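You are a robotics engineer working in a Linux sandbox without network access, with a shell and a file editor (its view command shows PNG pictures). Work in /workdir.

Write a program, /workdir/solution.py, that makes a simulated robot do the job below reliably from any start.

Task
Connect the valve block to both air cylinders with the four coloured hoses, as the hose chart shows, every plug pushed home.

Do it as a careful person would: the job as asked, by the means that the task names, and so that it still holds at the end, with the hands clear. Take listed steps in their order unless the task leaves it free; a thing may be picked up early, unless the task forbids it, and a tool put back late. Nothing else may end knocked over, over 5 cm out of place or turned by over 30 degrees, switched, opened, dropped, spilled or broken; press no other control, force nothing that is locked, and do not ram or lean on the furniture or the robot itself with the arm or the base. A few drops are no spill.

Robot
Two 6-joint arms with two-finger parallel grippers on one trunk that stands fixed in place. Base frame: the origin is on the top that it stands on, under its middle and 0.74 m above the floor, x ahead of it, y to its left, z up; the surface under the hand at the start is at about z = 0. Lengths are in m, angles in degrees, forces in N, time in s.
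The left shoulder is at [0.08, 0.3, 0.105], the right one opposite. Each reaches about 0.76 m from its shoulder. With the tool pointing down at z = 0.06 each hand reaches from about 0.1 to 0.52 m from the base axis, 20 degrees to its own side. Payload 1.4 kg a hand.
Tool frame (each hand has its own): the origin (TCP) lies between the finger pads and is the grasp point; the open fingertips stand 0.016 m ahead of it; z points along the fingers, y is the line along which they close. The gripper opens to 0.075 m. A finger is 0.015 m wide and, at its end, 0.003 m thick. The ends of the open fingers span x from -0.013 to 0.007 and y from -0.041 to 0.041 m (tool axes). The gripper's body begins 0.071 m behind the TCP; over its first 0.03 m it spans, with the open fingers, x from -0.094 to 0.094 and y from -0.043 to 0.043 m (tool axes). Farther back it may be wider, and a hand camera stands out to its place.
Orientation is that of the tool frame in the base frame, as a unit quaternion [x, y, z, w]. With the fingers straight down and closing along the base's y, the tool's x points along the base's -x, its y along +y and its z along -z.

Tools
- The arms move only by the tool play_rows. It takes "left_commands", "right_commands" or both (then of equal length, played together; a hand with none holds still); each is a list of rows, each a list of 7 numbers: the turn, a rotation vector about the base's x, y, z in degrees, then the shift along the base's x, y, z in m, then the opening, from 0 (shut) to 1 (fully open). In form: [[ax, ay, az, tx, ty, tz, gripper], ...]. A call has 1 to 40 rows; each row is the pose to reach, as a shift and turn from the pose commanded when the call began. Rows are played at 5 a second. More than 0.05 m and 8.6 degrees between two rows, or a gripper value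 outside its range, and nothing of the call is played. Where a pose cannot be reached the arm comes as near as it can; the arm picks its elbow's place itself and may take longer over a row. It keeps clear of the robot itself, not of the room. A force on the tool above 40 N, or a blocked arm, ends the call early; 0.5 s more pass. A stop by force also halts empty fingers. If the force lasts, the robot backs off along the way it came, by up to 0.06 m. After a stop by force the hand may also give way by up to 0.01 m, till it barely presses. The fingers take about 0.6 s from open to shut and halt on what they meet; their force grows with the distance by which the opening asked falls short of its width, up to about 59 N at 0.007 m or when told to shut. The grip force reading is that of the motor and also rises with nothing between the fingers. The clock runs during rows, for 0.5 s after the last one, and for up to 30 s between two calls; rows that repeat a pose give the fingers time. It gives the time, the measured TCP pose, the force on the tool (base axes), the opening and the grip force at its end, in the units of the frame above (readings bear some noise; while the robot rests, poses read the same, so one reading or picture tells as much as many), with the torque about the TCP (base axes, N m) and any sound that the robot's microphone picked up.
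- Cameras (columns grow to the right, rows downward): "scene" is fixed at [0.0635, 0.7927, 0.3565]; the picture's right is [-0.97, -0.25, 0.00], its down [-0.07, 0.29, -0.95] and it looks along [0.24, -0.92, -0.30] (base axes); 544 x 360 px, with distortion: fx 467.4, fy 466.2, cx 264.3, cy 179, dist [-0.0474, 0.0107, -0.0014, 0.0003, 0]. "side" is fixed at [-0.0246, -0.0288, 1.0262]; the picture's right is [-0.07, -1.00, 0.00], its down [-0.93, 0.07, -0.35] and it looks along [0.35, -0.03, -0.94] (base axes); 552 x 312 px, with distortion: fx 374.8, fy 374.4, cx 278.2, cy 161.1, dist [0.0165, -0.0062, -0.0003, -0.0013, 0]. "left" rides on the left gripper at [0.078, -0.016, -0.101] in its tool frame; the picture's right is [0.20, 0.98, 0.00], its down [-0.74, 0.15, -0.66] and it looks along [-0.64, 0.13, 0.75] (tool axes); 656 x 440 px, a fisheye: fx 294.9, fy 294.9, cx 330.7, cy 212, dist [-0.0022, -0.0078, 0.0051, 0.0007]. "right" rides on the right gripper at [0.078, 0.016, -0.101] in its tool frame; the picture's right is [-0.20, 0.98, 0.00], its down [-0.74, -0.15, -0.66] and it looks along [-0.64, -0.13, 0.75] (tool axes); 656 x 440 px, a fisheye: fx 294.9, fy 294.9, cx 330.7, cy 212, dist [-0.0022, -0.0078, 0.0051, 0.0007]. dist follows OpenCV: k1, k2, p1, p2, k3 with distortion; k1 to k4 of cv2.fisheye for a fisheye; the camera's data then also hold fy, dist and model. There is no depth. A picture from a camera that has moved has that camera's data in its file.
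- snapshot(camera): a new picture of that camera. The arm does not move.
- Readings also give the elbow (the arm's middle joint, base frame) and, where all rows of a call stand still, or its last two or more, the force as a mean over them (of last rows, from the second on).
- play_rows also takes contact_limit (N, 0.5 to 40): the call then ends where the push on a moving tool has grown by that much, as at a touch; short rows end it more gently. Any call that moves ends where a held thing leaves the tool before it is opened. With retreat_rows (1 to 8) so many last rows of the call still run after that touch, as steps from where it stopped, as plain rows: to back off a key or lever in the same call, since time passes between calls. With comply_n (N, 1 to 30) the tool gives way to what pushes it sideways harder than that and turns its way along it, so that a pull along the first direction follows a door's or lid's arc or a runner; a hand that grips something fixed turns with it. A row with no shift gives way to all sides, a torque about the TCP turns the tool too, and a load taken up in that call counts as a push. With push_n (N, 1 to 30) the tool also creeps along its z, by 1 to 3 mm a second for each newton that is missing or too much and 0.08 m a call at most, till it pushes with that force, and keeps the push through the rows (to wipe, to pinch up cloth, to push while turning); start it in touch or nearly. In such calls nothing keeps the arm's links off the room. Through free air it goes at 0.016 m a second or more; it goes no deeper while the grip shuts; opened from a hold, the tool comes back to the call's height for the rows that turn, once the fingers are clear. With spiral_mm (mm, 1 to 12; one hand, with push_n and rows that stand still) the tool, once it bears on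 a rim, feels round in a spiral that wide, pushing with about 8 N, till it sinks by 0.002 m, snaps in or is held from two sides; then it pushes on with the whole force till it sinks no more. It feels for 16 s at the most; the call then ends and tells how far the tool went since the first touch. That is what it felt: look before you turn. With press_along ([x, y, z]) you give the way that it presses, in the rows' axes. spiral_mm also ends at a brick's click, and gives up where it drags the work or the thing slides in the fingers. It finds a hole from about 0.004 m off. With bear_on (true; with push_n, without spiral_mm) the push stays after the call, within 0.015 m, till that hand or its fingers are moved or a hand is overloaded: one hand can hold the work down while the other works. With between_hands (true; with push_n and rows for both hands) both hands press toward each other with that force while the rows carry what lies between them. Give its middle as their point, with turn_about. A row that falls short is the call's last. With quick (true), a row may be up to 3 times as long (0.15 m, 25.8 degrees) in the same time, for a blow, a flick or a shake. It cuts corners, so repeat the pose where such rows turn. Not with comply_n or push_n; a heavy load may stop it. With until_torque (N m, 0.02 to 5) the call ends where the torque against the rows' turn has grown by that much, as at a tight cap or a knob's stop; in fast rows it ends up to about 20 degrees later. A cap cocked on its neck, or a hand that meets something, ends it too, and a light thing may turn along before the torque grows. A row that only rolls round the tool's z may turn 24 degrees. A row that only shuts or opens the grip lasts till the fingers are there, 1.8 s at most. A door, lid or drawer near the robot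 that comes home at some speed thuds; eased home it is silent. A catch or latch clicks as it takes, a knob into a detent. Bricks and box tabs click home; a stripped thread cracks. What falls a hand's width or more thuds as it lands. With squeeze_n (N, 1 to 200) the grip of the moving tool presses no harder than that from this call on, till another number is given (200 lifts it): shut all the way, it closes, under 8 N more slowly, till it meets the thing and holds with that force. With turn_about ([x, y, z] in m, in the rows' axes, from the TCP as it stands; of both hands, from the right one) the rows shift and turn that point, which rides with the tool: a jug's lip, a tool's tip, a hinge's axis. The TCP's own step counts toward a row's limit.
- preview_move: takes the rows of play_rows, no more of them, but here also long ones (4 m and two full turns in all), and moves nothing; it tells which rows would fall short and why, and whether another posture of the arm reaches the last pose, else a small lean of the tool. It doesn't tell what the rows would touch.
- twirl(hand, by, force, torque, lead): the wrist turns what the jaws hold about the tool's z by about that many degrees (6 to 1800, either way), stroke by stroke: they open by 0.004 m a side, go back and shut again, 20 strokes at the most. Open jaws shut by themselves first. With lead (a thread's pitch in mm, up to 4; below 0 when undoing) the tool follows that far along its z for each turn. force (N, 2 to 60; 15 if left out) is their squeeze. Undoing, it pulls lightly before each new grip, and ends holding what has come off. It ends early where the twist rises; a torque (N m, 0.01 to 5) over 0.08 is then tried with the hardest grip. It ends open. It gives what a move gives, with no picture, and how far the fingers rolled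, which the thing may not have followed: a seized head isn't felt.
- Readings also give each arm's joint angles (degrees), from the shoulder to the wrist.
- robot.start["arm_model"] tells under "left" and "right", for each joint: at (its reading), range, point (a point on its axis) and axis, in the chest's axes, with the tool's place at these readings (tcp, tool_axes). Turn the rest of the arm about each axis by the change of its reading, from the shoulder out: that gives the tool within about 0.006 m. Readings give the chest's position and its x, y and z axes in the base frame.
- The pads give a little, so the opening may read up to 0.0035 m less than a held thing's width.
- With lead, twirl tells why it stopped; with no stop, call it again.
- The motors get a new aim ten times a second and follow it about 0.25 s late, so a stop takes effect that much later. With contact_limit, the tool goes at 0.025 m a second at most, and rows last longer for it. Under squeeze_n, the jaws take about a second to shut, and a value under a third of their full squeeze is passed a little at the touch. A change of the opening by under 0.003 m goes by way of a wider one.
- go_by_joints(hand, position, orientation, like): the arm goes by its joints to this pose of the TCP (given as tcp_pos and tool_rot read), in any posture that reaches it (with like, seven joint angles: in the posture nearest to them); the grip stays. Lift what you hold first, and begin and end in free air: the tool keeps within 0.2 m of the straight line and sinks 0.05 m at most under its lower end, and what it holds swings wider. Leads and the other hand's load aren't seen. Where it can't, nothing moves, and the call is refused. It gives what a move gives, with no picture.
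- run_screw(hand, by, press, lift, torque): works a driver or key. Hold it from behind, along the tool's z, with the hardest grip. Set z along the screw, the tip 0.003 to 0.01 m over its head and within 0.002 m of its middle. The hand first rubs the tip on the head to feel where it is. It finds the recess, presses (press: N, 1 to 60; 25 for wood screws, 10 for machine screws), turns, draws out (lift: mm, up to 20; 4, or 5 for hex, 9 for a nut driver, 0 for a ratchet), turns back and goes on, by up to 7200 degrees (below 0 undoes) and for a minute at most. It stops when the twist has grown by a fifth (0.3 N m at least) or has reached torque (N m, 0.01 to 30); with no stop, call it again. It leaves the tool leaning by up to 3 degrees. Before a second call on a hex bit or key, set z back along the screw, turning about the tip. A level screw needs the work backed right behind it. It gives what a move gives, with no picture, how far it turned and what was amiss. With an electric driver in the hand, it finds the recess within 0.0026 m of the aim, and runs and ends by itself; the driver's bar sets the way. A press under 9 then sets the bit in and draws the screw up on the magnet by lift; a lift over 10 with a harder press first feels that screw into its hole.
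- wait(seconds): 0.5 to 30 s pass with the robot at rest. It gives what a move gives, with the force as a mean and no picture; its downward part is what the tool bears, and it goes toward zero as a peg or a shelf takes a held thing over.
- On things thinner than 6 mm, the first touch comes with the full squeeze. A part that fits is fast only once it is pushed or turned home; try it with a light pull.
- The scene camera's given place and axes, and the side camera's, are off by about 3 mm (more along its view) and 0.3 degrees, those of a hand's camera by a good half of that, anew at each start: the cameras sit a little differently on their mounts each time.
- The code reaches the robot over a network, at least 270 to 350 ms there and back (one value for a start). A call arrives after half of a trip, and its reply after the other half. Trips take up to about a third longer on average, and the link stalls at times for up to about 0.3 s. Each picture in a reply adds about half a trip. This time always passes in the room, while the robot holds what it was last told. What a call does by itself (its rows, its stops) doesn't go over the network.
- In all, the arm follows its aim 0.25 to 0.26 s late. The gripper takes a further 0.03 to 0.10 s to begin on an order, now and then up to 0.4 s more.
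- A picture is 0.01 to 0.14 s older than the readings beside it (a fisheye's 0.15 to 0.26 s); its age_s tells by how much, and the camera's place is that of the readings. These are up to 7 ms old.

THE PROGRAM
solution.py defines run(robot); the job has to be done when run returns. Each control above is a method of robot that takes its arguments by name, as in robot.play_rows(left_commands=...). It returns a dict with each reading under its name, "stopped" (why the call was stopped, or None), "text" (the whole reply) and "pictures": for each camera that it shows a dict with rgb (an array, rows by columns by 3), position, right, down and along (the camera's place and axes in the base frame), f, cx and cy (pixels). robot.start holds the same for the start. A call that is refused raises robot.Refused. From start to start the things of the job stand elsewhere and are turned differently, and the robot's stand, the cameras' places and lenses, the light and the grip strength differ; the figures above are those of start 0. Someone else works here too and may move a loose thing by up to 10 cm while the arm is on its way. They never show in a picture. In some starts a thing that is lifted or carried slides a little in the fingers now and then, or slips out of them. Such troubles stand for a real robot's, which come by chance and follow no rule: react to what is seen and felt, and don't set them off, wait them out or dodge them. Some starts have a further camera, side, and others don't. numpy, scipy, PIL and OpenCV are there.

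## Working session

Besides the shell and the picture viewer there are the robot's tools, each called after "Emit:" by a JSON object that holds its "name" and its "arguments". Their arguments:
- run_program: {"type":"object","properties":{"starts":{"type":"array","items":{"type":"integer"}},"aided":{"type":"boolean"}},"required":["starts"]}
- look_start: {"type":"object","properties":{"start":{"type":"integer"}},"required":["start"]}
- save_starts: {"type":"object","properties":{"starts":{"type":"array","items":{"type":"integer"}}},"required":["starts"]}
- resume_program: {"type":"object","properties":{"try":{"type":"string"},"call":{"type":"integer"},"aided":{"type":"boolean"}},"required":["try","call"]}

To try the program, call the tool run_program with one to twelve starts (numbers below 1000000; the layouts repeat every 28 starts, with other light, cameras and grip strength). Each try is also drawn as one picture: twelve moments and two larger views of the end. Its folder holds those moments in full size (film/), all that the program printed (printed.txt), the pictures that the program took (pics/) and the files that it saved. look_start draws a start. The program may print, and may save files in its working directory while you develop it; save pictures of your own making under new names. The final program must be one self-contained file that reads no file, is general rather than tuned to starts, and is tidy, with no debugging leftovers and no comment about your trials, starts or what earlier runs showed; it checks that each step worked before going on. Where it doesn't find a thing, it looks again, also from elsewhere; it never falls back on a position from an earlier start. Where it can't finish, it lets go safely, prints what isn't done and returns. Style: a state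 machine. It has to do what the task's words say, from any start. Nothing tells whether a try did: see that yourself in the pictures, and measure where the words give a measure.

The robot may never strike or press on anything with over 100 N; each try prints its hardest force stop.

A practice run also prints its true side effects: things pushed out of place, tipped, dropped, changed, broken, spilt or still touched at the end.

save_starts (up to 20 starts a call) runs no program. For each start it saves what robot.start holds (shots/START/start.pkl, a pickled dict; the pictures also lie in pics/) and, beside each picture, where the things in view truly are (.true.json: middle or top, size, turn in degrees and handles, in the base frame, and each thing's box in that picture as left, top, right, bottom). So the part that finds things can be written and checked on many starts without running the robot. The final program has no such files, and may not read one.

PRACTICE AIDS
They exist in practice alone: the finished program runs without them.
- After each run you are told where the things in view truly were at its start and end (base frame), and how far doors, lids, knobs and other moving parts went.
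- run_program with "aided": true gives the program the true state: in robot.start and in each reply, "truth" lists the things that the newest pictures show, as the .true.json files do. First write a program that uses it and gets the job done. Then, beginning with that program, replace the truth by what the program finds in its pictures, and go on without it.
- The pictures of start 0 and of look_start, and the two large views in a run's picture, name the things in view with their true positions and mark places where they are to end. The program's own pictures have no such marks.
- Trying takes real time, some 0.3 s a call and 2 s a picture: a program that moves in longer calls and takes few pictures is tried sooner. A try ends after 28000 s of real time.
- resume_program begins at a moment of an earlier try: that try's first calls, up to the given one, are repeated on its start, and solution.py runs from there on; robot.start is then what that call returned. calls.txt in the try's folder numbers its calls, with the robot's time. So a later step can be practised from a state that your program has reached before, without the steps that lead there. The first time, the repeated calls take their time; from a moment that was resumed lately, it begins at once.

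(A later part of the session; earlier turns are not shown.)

Emit:
{"name": "run_program", "arguments": {"starts": [3048,3049,3050,3051,3052,3053,3054,3055,3056,3057,3058,3059], "aided": false}}

```text
start 3048: the program ran to its end; ended at 950 s after 438 calls; force stops 0; side effects: none; picture: runs/046_start3048/film.png
truly, at the start (base frame, m): yellow air hose middle [0.183, 0.246, 0.003]; yellow hose plug middle [0.296, 0.252, 0.008], turned -108.0 degrees; yellow hose plug middle [0.271, 0.176, 0.008], turned -108.0 degrees; blue air hose middle [0.244, -0.01, 0.004]; blue hose plug middle [0.347, 0.013, 0.008], turned -92.0 degrees; blue hose plug middle [0.345, -0.067, 0.008], turned -92.0 degrees; black air hose middle [0.182, 0.051, 0.003]; black hose plug middle [0.286, 0.094, 0.008], turned -88.0 degrees; black hose plug middle [0.289, 0.014, 0.008], turned -89.0 degrees; red air hose middle [0.175, -0.158, 0.003]; red hose plug middle [0.287, -0.168, 0.008], turned -116.0 degrees; red hose plug middle [0.252, -0.24, 0.008], turned -116.0 degrees; small yellow cylinder middle [0.31, 0.385, 0.035], turned -83.0 degrees; small yellow cylinder middle [0.385, 0.475, 0.035], turned -88.0 degrees; small yellow cylinder middle [0.215, 0.385, 0.035], turned -96.0 degrees; small yellow cylinder middle [0.29, 0.475, 0.035], turned -93.0 degrees
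truly, at the end (base frame, m): yellow air hose middle [0.305, -0.112, 0.023]; yellow hose plug middle [0.398, -0.008, 0.036], turned -90.0 degrees; yellow hose plug middle [0.398, -0.215, 0.036], turned -90.0 degrees; blue air hose middle [0.31, 0.139, 0.017]; blue hose plug middle [0.398, 0.235, 0.036], turned -90.0 degrees; blue hose plug middle [0.398, 0.028, 0.036], turned -90.0 degrees; black air hose middle [0.295, -0.09, 0.017]; black hose plug middle [0.398, -0.044, 0.036], turned -90.0 degrees; black hose plug middle [0.398, -0.135, 0.036], turned -90.0 degrees; red air hose middle [0.295, 0.11, 0.018]; red hose plug middle [0.398, 0.155, 0.036], turned -90.0 degrees; red hose plug middle [0.398, 0.064, 0.036], turned -90.0 degrees; small yellow cylinder middle [0.215, 0.385, 0.035], turned -96.0 degrees; small yellow cylinder middle [0.31, 0.385, 0.035], turned -83.0 degrees; small yellow cylinder middle [0.195, 0.475, 0.035], turned -86.0 degrees; small yellow cylinder middle [0.29, 0.475, 0.035], turned -93.0 degrees

start 3049: the program ran to its end; ended at 1042 s after 499 calls; force stops 0; side effects: none; picture: runs/046_start3049/film.png
truly, at the start (base frame, m): yellow air hose middle [0.169, 0.151, 0.003]; yellow hose plug middle [0.247, 0.233, 0.008], turned -65.0 degrees; yellow hose plug middle [0.281, 0.161, 0.008], turned -65.0 degrees; blue air hose middle [0.155, -0.038, 0.004]; blue hose plug middle [0.253, 0.018, 0.008], turned -81.0 degrees; blue hose plug middle [0.265, -0.061, 0.008], turned -82.0 degrees; black air hose middle [0.25, 0.041, 0.003]; black hose plug middle [0.362, 0.059, 0.008], turned -102.0 degrees; black hose plug middle [0.345, -0.019, 0.008], turned -102.0 degrees; red air hose middle [0.252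, -0.053, 0.003]; red hose plug middle [0.364, -0.066, 0.008], turned -117.0 degrees; red hose plug middle [0.327, -0.137, 0.008], turned -117.0 degrees; small yellow cylinder middle [0.31, 0.385, 0.035], turned -83.0 degrees; small yellow cylinder middle [0.385, 0.475, 0.035], turned -88.0 degrees; small yellow cylinder middle [0.215, 0.385, 0.035], turned -96.0 degrees; small yellow cylinder middle [0.29, 0.475, 0.035], turned -93.0 degrees
truly, at the end (base frame, m): yellow air hose middle [0.305, -0.11, 0.023]; yellow hose plug middle [0.398, -0.008, 0.036], turned -90.0 degrees; yellow hose plug middle [0.398, -0.215, 0.036], turned -90.0 degrees; blue air hose middle [0.307, 0.132, 0.018]; blue hose plug middle [0.398, 0.235, 0.036], turned -90.0 degrees; blue hose plug middle [0.398, 0.028, 0.036], turned -90.0 degrees; black air hose middle [0.295, -0.087, 0.018]; black hose plug middle [0.398, -0.044, 0.036], turned -90.0 degrees; black hose plug middle [0.398, -0.135, 0.036], turned -90.0 degrees; red air hose middle [0.295, 0.111, 0.019]; red hose plug middle [0.398, 0.155, 0.036], turned -90.0 degrees; red hose plug middle [0.398, 0.064, 0.036], turned -90.0 degrees; small yellow cylinder middle [0.215, 0.385, 0.035], turned -96.0 degrees; small yellow cylinder middle [0.31, 0.385, 0.035], turned -83.0 degrees; small yellow cylinder middle [0.195, 0.475, 0.035], turned -86.0 degrees; small yellow cylinder middle [0.29, 0.475, 0.035], turned -93.0 degrees

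start 3050: the program ran to its end; ended at 938 s after 444 calls; force stops 0; side effects: none; picture: runs/046_start3050/film.png
truly, at the start (base frame, m): yellow air hose middle [0.193, 0.24, 0.003]; yellow hose plug middle [0.302, 0.269, 0.008], turned -96.0 degrees; yellow hose plug middle [0.294, 0.19, 0.008], turned -96.0 degrees; blue air hose middle [0.166, 0.024, 0.004]; blue hose plug middle [0.279, 0.023, 0.007], turned -111.0 degrees; blue hose plug middle [0.251, -0.051, 0.007], turned -112.0 degrees; black air hose middle [0.198, -0.025, 0.003]; black hose plug middle [0.311, -0.037, 0.008], turned -117.0 degrees; black hose plug middle [0.275, -0.108, 0.008], turned -117.0 degrees; red air hose middle [0.198, -0.263, 0.003]; red hose plug middle [0.267, -0.175, 0.008], turned -59.0 degrees; red hose plug middle [0.308, -0.243, 0.008], turned -59.0 degrees; small yellow cylinder middle [0.31, 0.385, 0.035], turned -83.0 degrees; small yellow cylinder middle [0.385, 0.475, 0.035], turned -88.0 degrees; small yellow cylinder middle [0.215, 0.385, 0.035], turned -96.0 degrees; small yellow cylinder middle [0.29, 0.475, 0.035], turned -93.0 degrees
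truly, at the end (base frame, m): yellow air hose middle [0.305, -0.111, 0.023]; yellow hose plug middle [0.398, -0.008, 0.036], turned -90.0 degrees; yellow hose plug middle [0.398, -0.215, 0.036], turned -90.0 degrees; blue air hose middle [0.306, 0.133, 0.018]; blue hose plug middle [0.398, 0.235, 0.036], turned -90.0 degrees; blue hose plug middle [0.398, 0.028, 0.036], turned -90.0 degrees; black air hose middle [0.294, -0.089, 0.018]; black hose plug middle [0.397, -0.044, 0.036], turned -90.0 degrees; black hose plug middle [0.398, -0.135, 0.036], turned -90.0 degrees; red air hose middle [0.295, 0.11, 0.018]; red hose plug middle [0.398, 0.155, 0.036], turned -90.0 degrees; red hose plug middle [0.398, 0.064, 0.036], turned -90.0 degrees; small yellow cylinder middle [0.215, 0.385, 0.035], turned -96.0 degrees; small yellow cylinder middle [0.31, 0.385, 0.035], turned -83.0 degrees; small yellow cylinder middle [0.195, 0.475, 0.035], turned -86.0 degrees; small yellow cylinder middle [0.29, 0.475, 0.035], turned -93.0 degrees

start 3051: the program ran to its end; ended at 926 s after 456 calls; force stops 0; side effects: none; picture: runs/046_start3051/film.png
truly, at the start (base frame, m): yellow air hose middle [0.188, 0.254, 0.003]; yellow hose plug middle [0.301, 0.259, 0.008], turned -109.0 degrees; yellow hose plug middle [0.275, 0.183, 0.008], turned -109.0 degrees; blue air hose middle [0.169, 0.079, 0.003]; blue hose plug middle [0.272, 0.125, 0.008], turned -87.0 degrees; blue hose plug middle [0.276, 0.045, 0.008], turned -87.0 degrees; black air hose middle [0.223, -0.048, 0.003]; black hose plug middle [0.331, -0.017, 0.008], turned -95.0 degrees; black hose plug middle [0.325, -0.096, 0.008], turned -95.0 degrees; red air hose middle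 [0.221, -0.271, 0.003]; red hose plug middle [0.298, -0.188, 0.008], turned -64.0 degrees; red hose plug middle [0.333, -0.26, 0.008], turned -64.0 degrees; small yellow cylinder middle [0.31, 0.385, 0.035], turned -83.0 degrees; small yellow cylinder middle [0.385, 0.475, 0.035], turned -88.0 degrees; small yellow cylinder middle [0.215, 0.385, 0.035], turned -96.0 degrees; small yellow cylinder middle [0.29, 0.475, 0.035], turned -93.0 degrees
truly, at the end (base frame, m): yellow air hose middle [0.307, -0.111, 0.021]; yellow hose plug middle [0.398, -0.008, 0.036], turned -90.0 degrees; yellow hose plug middle [0.398, -0.215, 0.036], turned -90.0 degrees; blue air hose middle [0.307, 0.133, 0.018]; blue hose plug middle [0.398, 0.235, 0.036], turned -90.0 degrees; blue hose plug middle [0.398, 0.028, 0.036], turned -90.0 degrees; black air hose middle [0.296, -0.086, 0.016]; black hose plug middle [0.398, -0.044, 0.036], turned -90.0 degrees; black hose plug middle [0.398, -0.135, 0.036], turned -90.0 degrees; red air hose middle [0.295, 0.11, 0.018]; red hose plug middle [0.398, 0.155, 0.036], turned -90.0 degrees; red hose plug middle [0.398, 0.064, 0.036], turned -90.0 degrees; small yellow cylinder middle [0.215, 0.385, 0.035], turned -96.0 degrees; small yellow cylinder middle [0.31, 0.385, 0.035], turned -83.0 degrees; small yellow cylinder middle [0.195, 0.475, 0.035], turned -86.0 degrees; small yellow cylinder middle [0.29, 0.475, 0.035], turned -93.0 degrees

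start 3052: the program ran to its end; ended at 828 s after 399 calls; force stops 0; side effects: none; picture: runs/046_start3052/film.png
truly, at the start (base frame, m): yellow air hose middle [0.218, 0.183, 0.003]; yellow hose plug middle [0.329, 0.164, 0.008], turned -121.0 degrees; yellow hose plug middle [0.288, 0.095, 0.008], turned -121.0 degrees; blue air hose middle [0.285, -0.012, 0.003]; blue hose plug middle [0.398, -0.003, 0.008], turned -106.0 degrees; blue hose plug middle [0.376, -0.08, 0.008], turned -106.0 degrees; black air hose middle [0.304, -0.148, 0.003]; black hose plug middle [0.414, -0.12, 0.008], turned -97.0 degrees; black hose plug middle [0.405, -0.199, 0.008], turned -97.0 degrees; red air hose middle [0.191, -0.303, 0.003]; red hose plug middle [0.281, -0.235, 0.008], turned -74.0 degrees; red hose plug middle [0.303, -0.312, 0.008], turned -74.0 degrees; small yellow cylinder middle [0.36, 0.285, 0.035], turned -83.0 degrees; small yellow cylinder middle [0.435, 0.375, 0.035], turned -88.0 degrees; small yellow cylinder middle [0.34, 0.375, 0.035], turned -93.0 degrees; small yellow cylinder middle [0.265, 0.285, 0.035], turned -96.0 degrees
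truly, at the end (base frame, m): yellow air hose middle [0.355, -0.211, 0.023]; yellow hose plug middle [0.448, -0.108, 0.036], turned -91.0 degrees; yellow hose plug middle [0.448, -0.315, 0.036], turned -90.0 degrees; blue air hose middle [0.356, 0.032, 0.017]; blue hose plug middle [0.448, 0.135, 0.036], turned -90.0 degrees; blue hose plug middle [0.448, -0.072, 0.036], turned -91.0 degrees; black air hose middle [0.345, -0.189, 0.017]; black hose plug middle [0.448, -0.144, 0.036], turned -90.0 degrees; black hose plug middle [0.448, -0.235, 0.036], turned -90.0 degrees; red air hose middle [0.345, 0.009, 0.018]; red hose plug middle [0.448, 0.055, 0.036], turned -90.0 degrees; red hose plug middle [0.447, -0.036, 0.036], turned -90.0 degrees; small yellow cylinder middle [0.245, 0.375, 0.035], turned -86.0 degrees; small yellow cylinder middle [0.265, 0.285, 0.035], turned -96.0 degrees; small yellow cylinder middle [0.34, 0.375, 0.035], turned -93.0 degrees; small yellow cylinder middle [0.36, 0.285, 0.035], turned -83.0 degrees

start 3053: the program ran to its end; ended at 1636 s after 767 calls; force stops 0; side effects: none; picture: runs/046_start3053/film.png
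truly, at the start (base frame, m): yellow air hose middle [0.175, 0.202, 0.003]; yellow hose plug middle [0.279, 0.245, 0.008], turned -88.0 degrees; yellow hose plug middle [0.281, 0.165, 0.008], turned -88.0 degrees; blue air hose middle [0.156, -0.039, 0.003]; blue hose plug middle [0.261, 0.004, 0.008], turned -89.0 degrees; blue hose plug middle [0.262, -0.079, 0.008], turned -90.0 degrees; black air hose middle [0.246, 0.036, 0.003]; black hose plug middle [0.357, 0.057, 0.008], turned -100.0 degrees; black hose plug middle [0.343, -0.022, 0.008], turned -100.0 degrees; red air hose middle [0.17, -0.218, 0.003]; red hose plug middle [0.254, -0.142, 0.008], turned -69.0 degrees; red hose plug middle [0.283, -0.217, 0.008], turned -69.0 degrees; small yellow cylinder middle [0.31, 0.385, 0.035], turned -83.0 degrees; small yellow cylinder middle [0.385, 0.475, 0.035], turned -88.0 degrees; small yellow cylinder middle [0.215, 0.385, 0.035], turned -96.0 degrees; small yellow cylinder middle [0.29, 0.475, 0.035], turned -93.0 degrees
truly, at the end (base frame, m): yellow air hose middle [0.305, -0.112, 0.024]; yellow hose plug middle [0.398, -0.008, 0.036], turned -90.0 degrees; yellow hose plug middle [0.398, -0.215, 0.036], turned -90.0 degrees; blue air hose middle [0.326, 0.098, 0.024]; blue hose plug middle [0.398, 0.235, 0.036], turned -88.0 degrees; blue hose plug middle [0.397, 0.028, 0.036], turned -89.0 degrees; black air hose middle [0.296, -0.078, 0.019]; black hose plug middle [0.398, -0.044, 0.036], turned -90.0 degrees; black hose plug middle [0.397, -0.135, 0.036], turned -90.0 degrees; red air hose middle [0.295, 0.111, 0.019]; red hose plug middle [0.398, 0.155, 0.036], turned -90.0 degrees; red hose plug middle [0.398, 0.064, 0.036], turned -90.0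 degrees; small yellow cylinder middle [0.215, 0.385, 0.035], turned -96.0 degrees; small yellow cylinder middle [0.31, 0.385, 0.035], turned -83.0 degrees; small yellow cylinder middle [0.195, 0.475, 0.035], turned -86.0 degrees; small yellow cylinder middle [0.29, 0.475, 0.035], turned -93.0 degrees

start 3054: the program ran to its end; ended at 878 s after 423 calls; force stops 0; side effects: none; picture: runs/046_start3054/film.png
truly, at the start (base frame, m): yellow air hose middle [0.261, 0.265, 0.003]; yellow hose plug middle [0.363, 0.312, 0.008], turned -86.0 degrees; yellow hose plug middle [0.369, 0.232, 0.008], turned -86.0 degrees; blue air hose middle [0.218, 0.085, 0.003]; blue hose plug middle [0.315, 0.142, 0.008], turned -80.0 degrees; blue hose plug middle [0.329, 0.064, 0.008], turned -80.0 degrees; black air hose middle [0.193, -0.041, 0.003]; black hose plug middle [0.303, -0.016, 0.008], turned -98.0 degrees; black hose plug middle [0.291, -0.095, 0.008], turned -98.0 degrees; red air hose middle [0.179, -0.26, 0.003]; red hose plug middle [0.236, -0.163, 0.008], turned -51.0 degrees; red hose plug middle [0.286, -0.225, 0.008], turned -51.0 degrees; small yellow cylinder middle [0.31, 0.385, 0.035], turned -83.0 degrees; small yellow cylinder middle [0.385, 0.475, 0.035], turned -88.0 degrees; small yellow cylinder middle [0.215, 0.385, 0.035], turned -96.0 degrees; small yellow cylinder middle [0.29, 0.475, 0.035], turned -93.0 degrees
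truly, at the end (base frame, m): yellow air hose middle [0.305, -0.111, 0.023]; yellow hose plug middle [0.396, -0.008, 0.036], turned -90.0 degrees; yellow hose plug middle [0.398, -0.215, 0.036], turned -90.0 degrees; blue air hose middle [0.307, 0.131, 0.018]; blue hose plug middle [0.398, 0.235, 0.036], turned -90.0 degrees; blue hose plug middle [0.398, 0.028, 0.036], turned -90.0 degrees; black air hose middle [0.295, -0.091, 0.017]; black hose plug middle [0.398, -0.044, 0.036], turned -90.0 degrees; black hose plug middle [0.398, -0.135, 0.036], turned -90.0 degrees; red air hose middle [0.295, 0.11, 0.018]; red hose plug middle [0.398, 0.155, 0.036], turned -90.0 degrees; red hose plug middle [0.398, 0.064, 0.036], turned -89.0 degrees; small yellow cylinder middle [0.215, 0.385, 0.035], turned -96.0 degrees; small yellow cylinder middle [0.31, 0.385, 0.035], turned -83.0 degrees; small yellow cylinder middle [0.195, 0.475, 0.035], turned -86.0 degrees; small yellow cylinder middle [0.29, 0.475, 0.035], turned -93.0 degrees

start 3055: the program ran to its end; ended at 925 s after 422 calls; force stops 0; side effects: none; picture: runs/046_start3055/film.png
truly, at the start (base frame, m): yellow air hose middle [0.176, 0.265, 0.003]; yellow hose plug middle [0.289, 0.273, 0.008], turned -107.0 degrees; yellow hose plug middle [0.266, 0.197, 0.008], turned -107.0 degrees; blue air hose middle [0.199, 0.099, 0.003]; blue hose plug middle [0.308, 0.121, 0.008], turned -99.0 degrees; blue hose plug middle [0.297, 0.034, 0.008], turned -104.0 degrees; black air hose middle [0.252, 0.021, 0.004]; black hose plug middle [0.362, 0.039, 0.007], turned -105.0 degrees; black hose plug middle [0.348, -0.041, 0.007], turned -100.0 degrees; red air hose middle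 [0.226, -0.27, 0.003]; red hose plug middle [0.306, -0.191, 0.008], turned -66.0 degrees; red hose plug middle [0.338, -0.264, 0.008], turned -66.0 degrees; small yellow cylinder middle [0.31, 0.385, 0.035], turned -83.0 degrees; small yellow cylinder middle [0.385, 0.475, 0.035], turned -88.0 degrees; small yellow cylinder middle [0.215, 0.385, 0.035], turned -96.0 degrees; small yellow cylinder middle [0.29, 0.475, 0.035], turned -93.0 degrees
truly, at the end (base frame, m): yellow air hose middle [0.305, -0.111, 0.022]; yellow hose plug middle [0.398, -0.008, 0.036], turned -90.0 degrees; yellow hose plug middle [0.398, -0.215, 0.036], turned -90.0 degrees; blue air hose middle [0.306, 0.131, 0.018]; blue hose plug middle [0.398, 0.235, 0.036], turned -90.0 degrees; blue hose plug middle [0.398, 0.028, 0.036], turned -90.0 degrees; black air hose middle [0.295, -0.087, 0.017]; black hose plug middle [0.398, -0.044, 0.036], turned -90.0 degrees; black hose plug middle [0.398, -0.135, 0.036], turned -90.0 degrees; red air hose middle [0.296, 0.1, 0.025]; red hose plug middle [0.398, 0.064, 0.036], turned 90.0 degrees; red hose plug middle [0.398, 0.155, 0.036], turned 90.0 degrees; small yellow cylinder middle [0.215, 0.385, 0.035], turned -96.0 degrees; small yellow cylinder middle [0.31, 0.385, 0.035], turned -83.0 degrees; small yellow cylinder middle [0.195, 0.475, 0.035], turned -86.0 degrees; small yellow cylinder middle [0.29, 0.475, 0.035], turned -93.0 degrees

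start 3056: the program ran to its end; ended at 843 s after 399 calls; force stops 0; side effects: none; picture: runs/046_start3056/film.png
truly, at the start (base frame, m): yellow air hose middle [0.345, 0.31, 0.004]; yellow hose plug middle [0.457, 0.293, 0.008], turned -120.0 degrees; yellow hose plug middle [0.417, 0.223, 0.008], turned -120.0 degrees; blue air hose middle [0.397, 0.204, 0.003]; blue hose plug middle [0.491, 0.142, 0.008], turned -144.0 degrees; blue hose plug middle [0.426, 0.095, 0.008], turned -144.0 degrees; black air hose middle [0.252, 0.079, 0.003]; black hose plug middle [0.364, 0.062, 0.008], turned -120.0 degrees; black hose plug middle [0.324, -0.008, 0.008], turned -120.0 degrees; red air hose middle [0.167, 0.058, 0.005]; red hose plug middle [0.277, 0.034, 0.007], turned -122.0 degrees; red hose plug middle [0.234, -0.032, 0.007], turned -123.0 degrees; small yellow cylinder middle [0.566, 0.403, 0.035], turned -141.0 degrees; small yellow cylinder middle [0.633, 0.336, 0.035], turned -128.0 degrees; small yellow cylinder middle [0.615, 0.481, 0.035], turned -131.0 degrees; small yellow cylinder middle [0.682, 0.414, 0.035], turned -138.0 degrees
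truly, at the end (base frame, m): yellow air hose middle [0.279, -0.012, 0.022]; yellow hose plug middle [0.417, -0.004, 0.036], turned -135.0 degrees; yellow hose plug middle [0.271, -0.151, 0.036], turned -135.0 degrees; blue air hose middle [0.451, 0.16, 0.018]; blue hose plug middle [0.589, 0.168, 0.036], turned -134.0 degrees; blue hose plug middle [0.443, 0.022, 0.036], turned -136.0 degrees; black air hose middle [0.286, 0.01, 0.018]; black hose plug middle [0.392, -0.03, 0.036], turned -135.0 degrees; black hose plug middle [0.327, -0.094, 0.036], turned -135.0 degrees; red air hose middle [0.427, 0.151, 0.018]; red hose plug middle [0.532, 0.111, 0.036], turned -135.0 degrees; red hose plug middle [0.468, 0.047, 0.036], turned -135.0 degrees; small yellow cylinder middle [0.566, 0.403, 0.035], turned -141.0 degrees; small yellow cylinder middle [0.633, 0.336, 0.035], turned -128.0 degrees; small yellow cylinder middle [0.615, 0.481, 0.035], turned -131.0 degrees

start 3057: the program ran to its end; ended at 1017 s after 491 calls; force stops 0; side effects: none; picture: runs/046_start3057/film.png
truly, at the start (base frame, m): yellow air hose middle [0.241, 0.252, 0.003]; yellow hose plug middle [0.354, 0.255, 0.008], turned -109.0 degrees; yellow hose plug middle [0.327, 0.18, 0.008], turned -109.0 degrees; blue air hose middle [0.196, 0.061, 0.003]; blue hose plug middle [0.3, 0.104, 0.008], turned -88.0 degrees; blue hose plug middle [0.303, 0.024, 0.008], turned -88.0 degrees; black air hose middle [0.202, -0.074, 0.003]; black hose plug middle [0.29, -0.033, 0.008], turned -70.0 degrees; black hose plug middle [0.317, -0.108, 0.008], turned -70.0 degrees; red air hose middle [0.131, -0.13, 0.003]; red hose plug middle [0.242, -0.145, 0.008],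 turned -119.0 degrees; red hose plug middle [0.204, -0.215, 0.008], turned -119.0 degrees; small yellow cylinder middle [0.31, 0.385, 0.035], turned -83.0 degrees; small yellow cylinder middle [0.385, 0.475, 0.035], turned -88.0 degrees; small yellow cylinder middle [0.215, 0.385, 0.035], turned -96.0 degrees; small yellow cylinder middle [0.29, 0.475, 0.035], turned -93.0 degrees
truly, at the end (base frame, m): yellow air hose middle [0.306, -0.111, 0.022]; yellow hose plug middle [0.398, -0.008, 0.036], turned -90.0 degrees; yellow hose plug middle [0.398, -0.215, 0.036], turned -90.0 degrees; blue air hose middle [0.306, 0.132, 0.018]; blue hose plug middle [0.398, 0.235, 0.036], turned -90.0 degrees; blue hose plug middle [0.398, 0.028, 0.036], turned -90.0 degrees; black air hose middle [0.303, -0.06, 0.018]; black hose plug middle [0.398, -0.044, 0.036], turned -90.0 degrees; black hose plug middle [0.398, -0.135, 0.036], turned -90.0 degrees; red air hose middle [0.297, 0.096, 0.018]; red hose plug middle [0.398, 0.155, 0.036], turned -90.0 degrees; red hose plug middle [0.398, 0.064, 0.036], turned -90.0 degrees; small yellow cylinder middle [0.215, 0.385, 0.035], turned -96.0 degrees; small yellow cylinder middle [0.31, 0.385, 0.035], turned -83.0 degrees; small yellow cylinder middle [0.195, 0.475, 0.035], turned -86.0 degrees; small yellow cylinder middle [0.29, 0.475, 0.035], turned -93.0 degrees

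start 3058: the program ran to its end; ended at 1012 s after 486 calls; force stops 0; side effects: none; picture: runs/046_start3058/film.png
truly, at the start (base frame, m): yellow air hose middle [0.243, 0.146, 0.003]; yellow hose plug middle [0.357, 0.159, 0.008], turned -104.0 degrees; yellow hose plug middle [0.333, 0.082, 0.008], turned -102.0 degrees; blue air hose middle [0.219, 0.08, 0.004]; blue hose plug middle [0.325, 0.119, 0.007], turned -90.0 degrees; blue hose plug middle [0.325, 0.039, 0.007], turned -90.0 degrees; black air hose middle [0.242, -0.035, 0.003]; black hose plug middle [0.354, -0.04, 0.008], turned -113.0 degrees; black hose plug middle [0.323, -0.113, 0.008], turned -113.0 degrees; red air hose middle [0.233, -0.225, 0.003]; red hose plug middle [0.327, -0.163, 0.008], turned -77.0 degrees; red hose plug middle [0.345, -0.241, 0.008], turned -77.0 degrees; small yellow cylinder middle [0.31, 0.385, 0.035], turned -83.0 degrees; small yellow cylinder middle [0.385, 0.475, 0.035], turned -88.0 degrees; small yellow cylinder middle [0.215, 0.385, 0.035], turned -96.0 degrees; small yellow cylinder middle [0.29, 0.475, 0.035], turned -93.0 degrees
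truly, at the end (base frame, m): yellow air hose middle [0.306, -0.113, 0.023]; yellow hose plug middle [0.398, -0.008, 0.036], turned -89.0 degrees; yellow hose plug middle [0.398, -0.215, 0.036], turned -91.0 degrees; blue air hose middle [0.307, 0.132, 0.018]; blue hose plug middle [0.398, 0.235, 0.036], turned -90.0 degrees; blue hose plug middle [0.398, 0.028, 0.036], turned -90.0 degrees; black air hose middle [0.295, -0.091, 0.017]; black hose plug middle [0.398, -0.044, 0.036], turned -90.0 degrees; black hose plug middle [0.398, -0.135, 0.036], turned -90.0 degrees; red air hose middle [0.295, 0.11, 0.018]; red hose plug middle [0.398, 0.155, 0.036], turned -90.0 degrees; red hose plug middle [0.397, 0.064, 0.036], turned -90.0 degrees; small yellow cylinder middle [0.215, 0.385, 0.035], turned -96.0 degrees; small yellow cylinder middle [0.31, 0.385, 0.035], turned -83.0 degrees; small yellow cylinder middle [0.195, 0.475, 0.035], turned -86.0 degrees; small yellow cylinder middle [0.29, 0.475, 0.035], turned -93.0 degrees

start 3059: the program ran to its end; ended at 972 s after 475 calls; force stops 0; side effects: none; picture: runs/046_start3059/film.png
truly, at the start (base frame, m): yellow air hose middle [0.195, 0.244, 0.003]; yellow hose plug middle [0.304, 0.275, 0.008], turned -95.0 degrees; yellow hose plug middle [0.296, 0.195, 0.008], turned -95.0 degrees; blue air hose middle [0.204, 0.082, 0.003]; blue hose plug middle [0.307, 0.128, 0.008], turned -87.0 degrees; blue hose plug middle [0.312, 0.048, 0.008], turned -87.0 degrees; black air hose middle [0.219, -0.014, 0.003]; black hose plug middle [0.332, -0.012, 0.008], turned -110.0 degrees; black hose plug middle [0.305, -0.087, 0.008], turned -110.0 degrees; red air hose middle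 [0.248, -0.249, 0.003]; red hose plug middle [0.351, -0.204, 0.008], turned -87.0 degrees; red hose plug middle [0.355, -0.283, 0.008], turned -87.0 degrees; small yellow cylinder middle [0.31, 0.385, 0.035], turned -83.0 degrees; small yellow cylinder middle [0.385, 0.475, 0.035], turned -88.0 degrees; small yellow cylinder middle [0.215, 0.385, 0.035], turned -96.0 degrees; small yellow cylinder middle [0.29, 0.475, 0.035], turned -93.0 degrees
truly, at the end (base frame, m): yellow air hose middle [0.305, -0.111, 0.023]; yellow hose plug middle [0.398, -0.008, 0.036], turned -90.0 degrees; yellow hose plug middle [0.398, -0.215, 0.036], turned -90.0 degrees; blue air hose middle [0.307, 0.132, 0.018]; blue hose plug middle [0.398, 0.235, 0.036], turned -90.0 degrees; blue hose plug middle [0.398, 0.028, 0.036], turned -90.0 degrees; black air hose middle [0.295, -0.091, 0.018]; black hose plug middle [0.398, -0.044, 0.036], turned -90.0 degrees; black hose plug middle [0.398, -0.135, 0.036], turned -90.0 degrees; red air hose middle [0.294, 0.111, 0.026]; red hose plug middle [0.398, 0.155, 0.036], turned -90.0 degrees; red hose plug middle [0.398, 0.064, 0.036], turned -89.0 degrees; small yellow cylinder middle [0.215, 0.385, 0.035], turned -96.0 degrees; small yellow cylinder middle [0.31, 0.385, 0.035], turned -83.0 degrees; small yellow cylinder middle [0.195, 0.475, 0.035], turned -86.0 degrees; small yellow cylinder middle [0.29, 0.475, 0.035], turned -93.0 degrees
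```

```bash
cd /workdir; for d in runs/046_*; do echo "== $d"; cat $d/printed.txt | head -30; done; ls runs/046_start3054 runs/046_start3054/pics | head -40
```

```text
== runs/046_start3048
== runs/046_start3049
== runs/046_start3050
== runs/046_start3051
== runs/046_start3052
== runs/046_start3053
== runs/046_start3054
== runs/046_start3055
== runs/046_start3056
== runs/046_start3057
== runs/046_start3058
== runs/046_start3059
runs/046_start3054:
calls.txt
film
film.png
pics
printed.txt
solution.py

runs/046_start3054/pics:
000_left.json
000_left.png
000_right.json
000_right.png
000_scene.json
000_scene.png
000_side.json
000_side.png
004_left.json
004_left.png
007_left.json
007_left.png
009_left.json
009_left.png
015_right.json
015_right.png
018_right.json
018_right.png
020_right.json
020_right.png
023_right.json
023_right.png
026_right.json
026_right.png
028_right.json
028_right.png
033_right.json
033_right.png
037_right.json
037_right.png
042_right.json
```

View /workdir/runs/046_start3054/film.png

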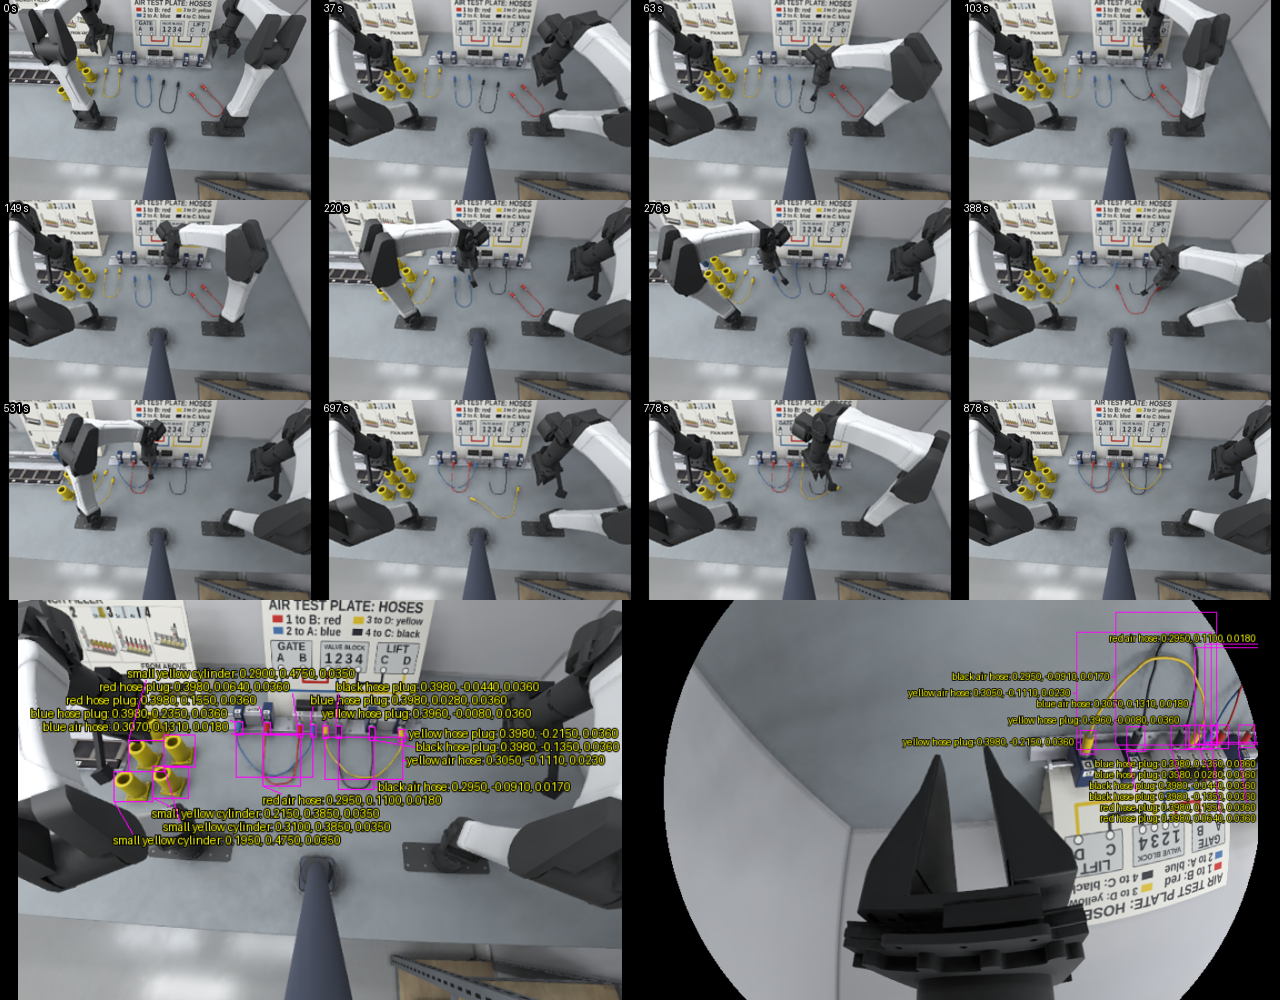

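View /workdir/runs/046_start3053/film.png

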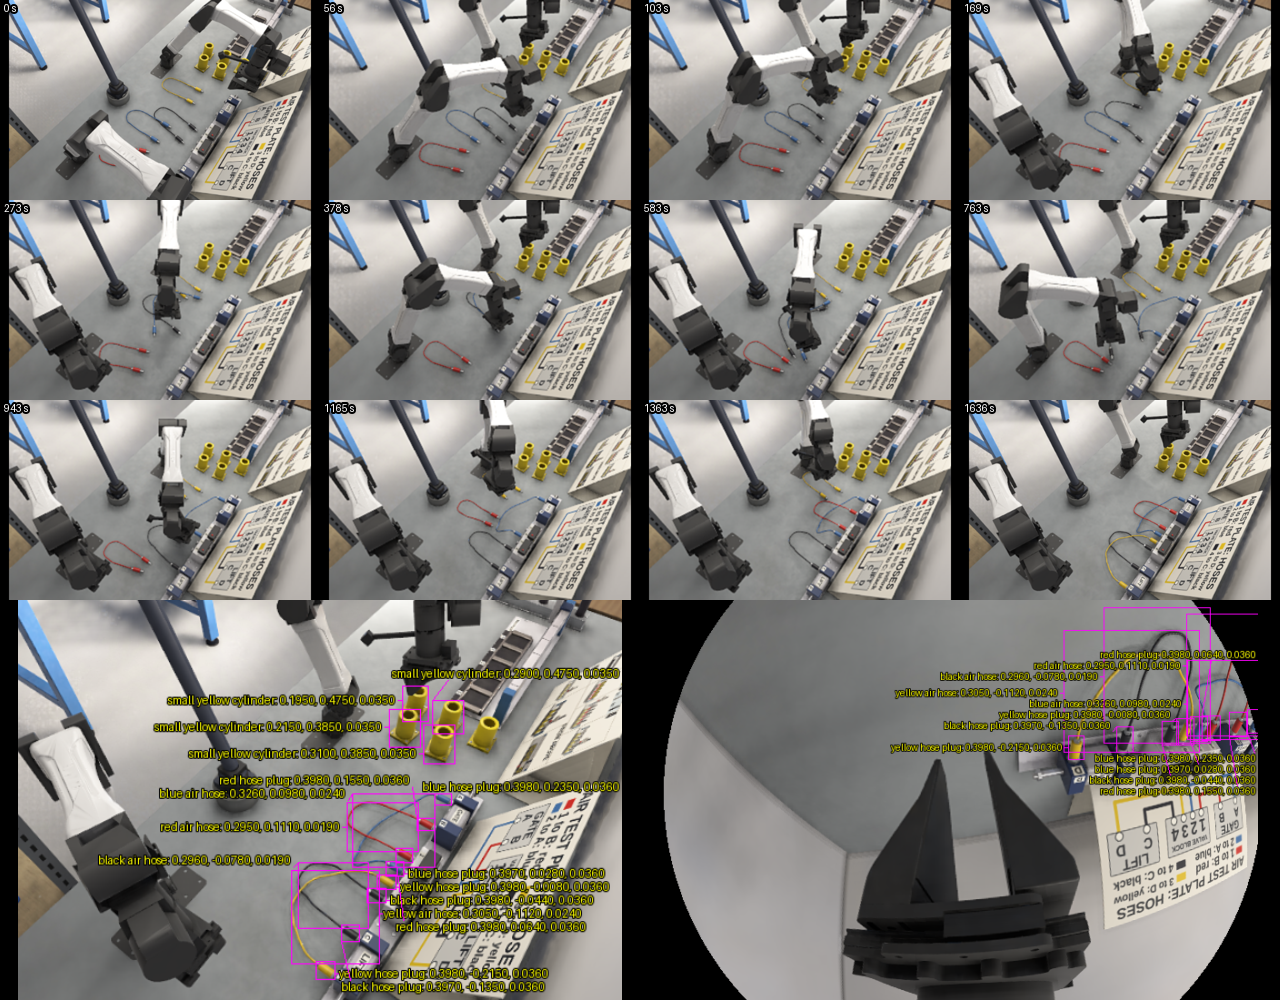

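```bash
cd /workdir; head -c 600 runs/046_start3054/calls.txt; echo; echo ...; tail -n 75 runs/046_start3054/calls.txt | cut -c1-220; ls runs/046_start3054/pics | grep png | tail -30 | tr '\n' ' '
```

```text
1 4.4 s play_rows
2 9.1 s play_rows
3 9.5 s snapshot
4 14.8 s play_rows
5 15.2 s snapshot
6 19.6 s play_rows
7 19.9 s snapshot
8 26.3 s play_rows
9 31.5 s play_rows
10 31.9 s snapshot
11 37.1 s play_rows
12 37.4 s snapshot
13 41.7 s play_rows
14 42.1 s snapshot
15 46.3 s play_rows
16 46.7 s snapshot
17 50.8 s play_rows
18 51.2 s snapshot
19 53.8 s play_rows
20 54.2 s snapshot
21 56.2 s play_rows
22 58.3 s play_rows
23 60.2 s play_rows
24 60.6 s snapshot
25 63.1 s play_rows
26 65.0 s play_rows
27 65.4 s snapshot
28 68.4 s play_rows
29 70.9 s play_rows
30 73.0 s play_rows
31 73.4 s snapshot
32 7
...
349 723.0 s play_rows
350 726.6 s play_rows
351 729.7 s play_rows
352 730.0 s snapshot
353 732.8 s play_rows
354 733.1 s snapshot
355 735.3 s play_rows
356 736.8 s play_rows
357 738.5 s play_rows
358 740.8 s play_rows
359 741.1 s snapshot
360 744.4 s play_rows
361 746.1 s play_rows
362 746.5 s snapshot
363 749.8 s play_rows
364 751.4 s play_rows
365 751.8 s snapshot
366 754.3 s play_rows
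367 757.0 s play_rows
368 760.1 s play_rows
369 762.0 s play_rows
370 764.2 s play_rows
371 767.2 s play_rows
372 767.5 s snapshot
373 773.4 s play_rows
374 773.8 s snapshot
375 777.8 s play_rows
376 778.2 s snapshot
377 784.1 s play_rows
378 784.5 s snapshot
379 786.9 s play_rows
380 787.3 s snapshot
381 789.1 s play_rows
382 791.2 s play_rows
383 793.1 s play_rows
384 793.5 s snapshot
385 796.0 s play_rows
386 797.8 s play_rows
387 798.2 s snapshot
388 801.2 s play_rows
389 804.7 s play_rows
390 807.8 s play_rows
391 808.2 s snapshot
392 810.9 s play_rows
393 811.3 s snapshot
394 813.5 s play_rows
395 815.2 s play_rows
396 817.4 s play_rows
397 817.8 s snapshot
398 821.1 s play_rows
399 822.8 s play_rows
400 823.2 s snapshot
401 825.7 s play_rows
402 828.4 s play_rows
403 831.9 s play_rows
404 833.8 s play_rows
405 836.0 s play_rows
406 839.2 s play_rows
407 839.6 s snapshot
408 842.5 s play_rows
409 842.9 s snapshot
410 846.1 s play_rows
411 846.5 s snapshot
412 849.2 s play_rows
413 849.6 s snapshot
414 852.2 s play_rows
415 852.5 s snapshot
416 855.8 s play_rows
417 856.1 s snapshot
418 864.1 s play_rows
419 869.2 s play_rows
420 869.6 s snapshot
421 872.5 s play_rows
422 872.9 s snapshot
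423 878.0 s play_rows
384_right.png 386_right.png 388_right.png 390_right.png 394_right.png 397_right.png 401_right.png 403_right.png 409_right.png 412_right.png 415_right.png 422_right.png 424_right.png 427_right.png 429_right.png 431_right.png 435_right.png 438_right.png 442_right.png 444_right.png 448_right.png 452_right.png 459_right.png 461_right.png 463_right.png 465_right.png 467_right.png 469_right.png 473_left.png 475_left.png 
```

```bash
cd /workdir; grep -n "^class \|^def \|    def " solution.py | sed -n 1,200p; ls dev | tr '\n' ' '; ls src
```

```text
54:def turn(vector):
58:def turn_vector(matrix):
62:def nearest_turn(matrix):
67:def unit(vector):
71:def wrap(angle):
75:def tool_turn(yaw, lean):
80:class Pose:
81:    def __init__(self, R, p):
84:    def __matmul__(self, other):
87:    def inverse(self):
90:    def apply(self, points):
93:    def local(self, points):
96:    def moved(self, step):
100:    def shifted(self, shift):
103:    def at_height(self, z):
106:    def step_from(self, other):
113:class Chain:
116:    def __init__(self, start, side):
126:    def forward(self, q):
137:    def solve(self, goal, seed):
148:    def torques(self, q, force, point):
153:    def margin(self, q):
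162:def camera_pose(picture):
167:def sample(image, pixels):
176:def disc(radius):
180:class View:
183:    def __init__(self, picture, mount, opening):
196:    def pixel(self, points):
203:    def stretch(self, angle):
207:    def ray(self, pixels):
215:    def project(self, points, camera=None):
218:    def slopes(self, points, camera):
223:    def camera_slopes(self, points, camera):
228:    def fill_hull(self, mask, points, camera):
232:    def finger_mask(self):
238:    def rim_mask(self):
249:    def is_free(self, pixels):
252:    def gradient(self, blur, mix=(0.45, 0.45, 0.1)):
262:    def edges(self, points, along, bright, camera):
270:def best_edges(strength, offsets, floor):
283:def seek_edges(gradient, pixels, normals, reach, floor):
289:def robust_step(J, offset, weight, prior_info, prior_error, reach, noise):
300:class CameraFit:
303:    def __init__(self, camera, info=None, count=0, share=0.0):
308:def fit_camera(view, camera, points, pixels, normals, prior, prior_info, reach):
317:def measured_mount(view):
332:def port_mouth(port):
336:def in_port(port, depth):
341:class Plate:
344:    def __init__(self):
364:    def add_edge(self, point, along, bright, face, other_face=(0, 0, 0), port=""):
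367:    def add_label(self, middle, half_width, half_height):
373:    def add_dark_box(self, low, high, counts):
384:    def covers(self, points, eye):
391:    def visible(self, view, camera, taken=()):
400:    def refine(self, view, camera, prior, prior_info, taken):
411:    def likely_turns(self, view, camera, span, count=3):
430:    def locate(self, view, prior, covariance, taken=()):
440:    def search(self, view, read_camera):
466:def table_colour(view):
484:def colour_maps(ratio):
497:def bridged(maps, colour):
504:def plug_pose(centre, yaw):
509:def yaw_of(pose):
518:def sleeve_outline(centres, axes, eye):
531:class Plug:
534:    def __init__(self, colour, pose, score=1.0, eye=None, covered=False):
539:    def distance(self, other):
542:    def found_among(self, finds):
548:    def crosses(self, other):
554:    def raised(self, other):
564:class Table:
571:    def __init__(self, view, seated):
581:    def amount(self, colour, points):
587:    def sleeve_score(self, colour, centres, axes):
599:    def hose_score(self, colour, centres, axes):
606:    def fit(self, colour, pose):
624:    def sharpness(self, points):
631:    def sleeve_colour(self, colour, held):
635:    def depth_in_port(self, colour, port):
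640:        def profile(maps, radius, arc, back):
651:    def plugs(self):
664:    def plug_at(self, colour, centre):
680:    def crossings(self):
700:    def is_covered(self, colour, pose):
708:class PlugModel:
719:    def __init__(self, colour, view, pose):
723:    def outline(self, pose):
737:    def likely_poses(self, depths):
753:    def refine(self, pose, info):
765:    def fit(self, turns, shifts, depths=(0.0,)):
775:def chart_readings(colours, step):
791:def read_hose_chart(view):
811:class Calibration:
817:    def __init__(self):
825:    def part(self, side, name):
829:    def plate(self, state=None):
833:    def place_plate(self, pose):
836:    def joint_error(self, arm, q, state=None):
841:    def hand(self, arm, state=None):
845:    def tool(self, arm, q, state=None):
849:    def predict(self, arm):
860:    def correct(self, arm, fit):
868:    def loosen(self, side, travel):
878:class Friction:
883:    def __init__(self):
887:    def lead(self, way):
890:    def learn(self, lead, way, moved):
901:class OutOfReach(Exception):
905:def eased(count):
911:class Arm:
912:    def __init__(self, robot, side, calibration):
924:    def read(self, reply):
934:    def listen(self, reply):
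938:    def tool(self):
941:    def joints(self, tool, seed=None):
949:    def clearance(self, q):
956:    def reaches(self, *tools, spare=0):
962:    def line(self, goal, speed, start=None, seed=None):
976:    def play(self, path, opening=None, push=None, rest=1, free=True, **options):
1008:    def swing(self, goal, opening=None):
1025:    def swing_to(self, tool, opening):
1028:    def rise(self, z):
1038:    def route(self, goals, speed):
1045:    def move(self, *goals, speed=0.1, **options):
1048:    def settle(self, goal, tolerance, tries=3):
1055:    def press(self, tools, point, forces, **options):
1063:    def grip(self, opening):
1066:    def snapshot(self):
1074:class Survey:
1081:    def __init__(self, calibration):
1089:    def value(self, grid_map, points):
1092:    def age(self, moved_colour):
1102:    def forget(self, plug):
1105:    def add(self, table):
1121:    def add_plugs(self, table):
1136:    def lies_on(self, upper, lower):
1139:    def near_tall(self, points, cells):
1142:    def in_work_area(self, plug):
1147:    def best_plugs(self, colour, count):
1152:    def agreement(self, z):
1165:    def trace_hoses(self):
1171:    def hose_bits(self, colour):
1185:    def clutter(self, colour, points):
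1190:def solid(corners):
1195:def way_lengths(places):
1201:def over(tool):
1207:class Grasp:
1218:    def on_hose(self):
1221:    def tool(self, plug_pose):
1228:class Errand:
1238:class Planner:
1253:    def __init__(self, job):
1259:    def collides(self, tool, taken, margin=0.0015, opening=GRASP_OPENING):
1270:    def can_go(self, arm, tool, taken, spare=1):
1273:    def grasp_cost(self, plug, grasp):
1285:    def takings(self, plug, grasps):
1296:    def untidiness(self, places, port, partner):
1305:    def in_loop(self, places, port, colour):
1315:    def links(self, plug, places):
1320:    def in_the_way(self, colour, other_colour):
1322:        def blocked(plug):
1333:    def hindrance(self, colour, later_colour):
1340:    def orders(self):
1349:    def plugging(self, plug, port):
1355:    def spots(self, plug, cost):
1366:    def plug_spots(self, plug, port, partner=None, earlier=()):
1379:    def laying(self, arm, plug, grasp, spots):
1387:    def shifting(self, plug, port, partner, earlier=()):
1396:    def jobs(self, colour):
1404:    def options(self, order):
1422:    def tugging(self):
1440:    def choose(self):
1458:class State(Enum):
1479:class Lost(Exception):
1483:class Job:
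1500:    def __init__(self, robot):
1518:    def run(self):
1531:    def free_ports(self, colour):
1534:    def loose_plugs(self, colour=None):
1538:    def all_plugs_known(self):
1541:    def both_arms(self):
1547:    def anchor(self, view, learn=True):
1558:    def look(self, learn=True):
1561:    def look_at_table(self):
1566:    def look_over_table(self, poses):
1571:    def look_all_over(self, enough):
1580:    def look_for_plate(self, pose):
1598:    def look_at_plug(self):
1608:    def look_at_tip(self):
1612:    def squareness(self, arm, tool, port):
1616:    def port_looks(self, arm, port):
1622:    def port_grasps(self, arm, plug):
1626:    def look_at_port(self, port, colour):
1638:    def to_base_pose(self, place, yaw, lean, opening=GRASP_OPENING):
1643:    def use(self, arm):
1648:    def tool_for(self, plug_pose):
1652:    def held_tip(self):
1656:    def carry(self, *tools, speed=0.1, **options):
1663:    def ferry(self, goal):
__pycache__ arm.py ba0.pkl ba0.py base.py bench.py bench2.py bench_out.pkl build.sh bv.py c1.py c2.py c3.py cam.py ck_a0.pkl ck_a1.pkl ck_a2.pkl ck_push0.pkl col.py crop.py cross.py cross2.py cross_c.py cv1.py data.py dbg.txt det.py dist.py dp.pkl dp.py dp2.py dp3.pkl dp3.py dp4.py dp5.py dp6.pkl dp6.py dp7.py e.py e1.py e2.py e3.py e4.py e5.py e6.py ed.py f1.py f2.py f3.py final.py final_solution.py fing.py h1.py h2.py h3.py h4.py hooks.py hv.py inh.py jump.py jump2.py k1.py kin.py l.sh lay.py lg.py lg.sh m1.py mkbench.py mkset.py mont.py moved.py o2.py offplan.py ov.py p1.py pl.py poses.pkl poses2.pkl pv.py pz.py r1.py r2.py res1.py s1.py s3.py s4.py sag.py sheet.py show.py side0.png side12.png side24.png snap.py snap2.py snap3.py sol.py stage.py synth.py synth2.py t1.py t2.py t3.py t4.py t5.py t6.py t7.py top.py trace.py tri.py trk.py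 ua.py ua2.py v.py v1.py v2.py v3.py v4.py wrapper.py x1.py x2.py x3.py z.png z1.png zoom.py a_geom.py
b_view.py
c_plate.py
d_plug.py
e_arm.py
f_plan.py
g_job.py
```

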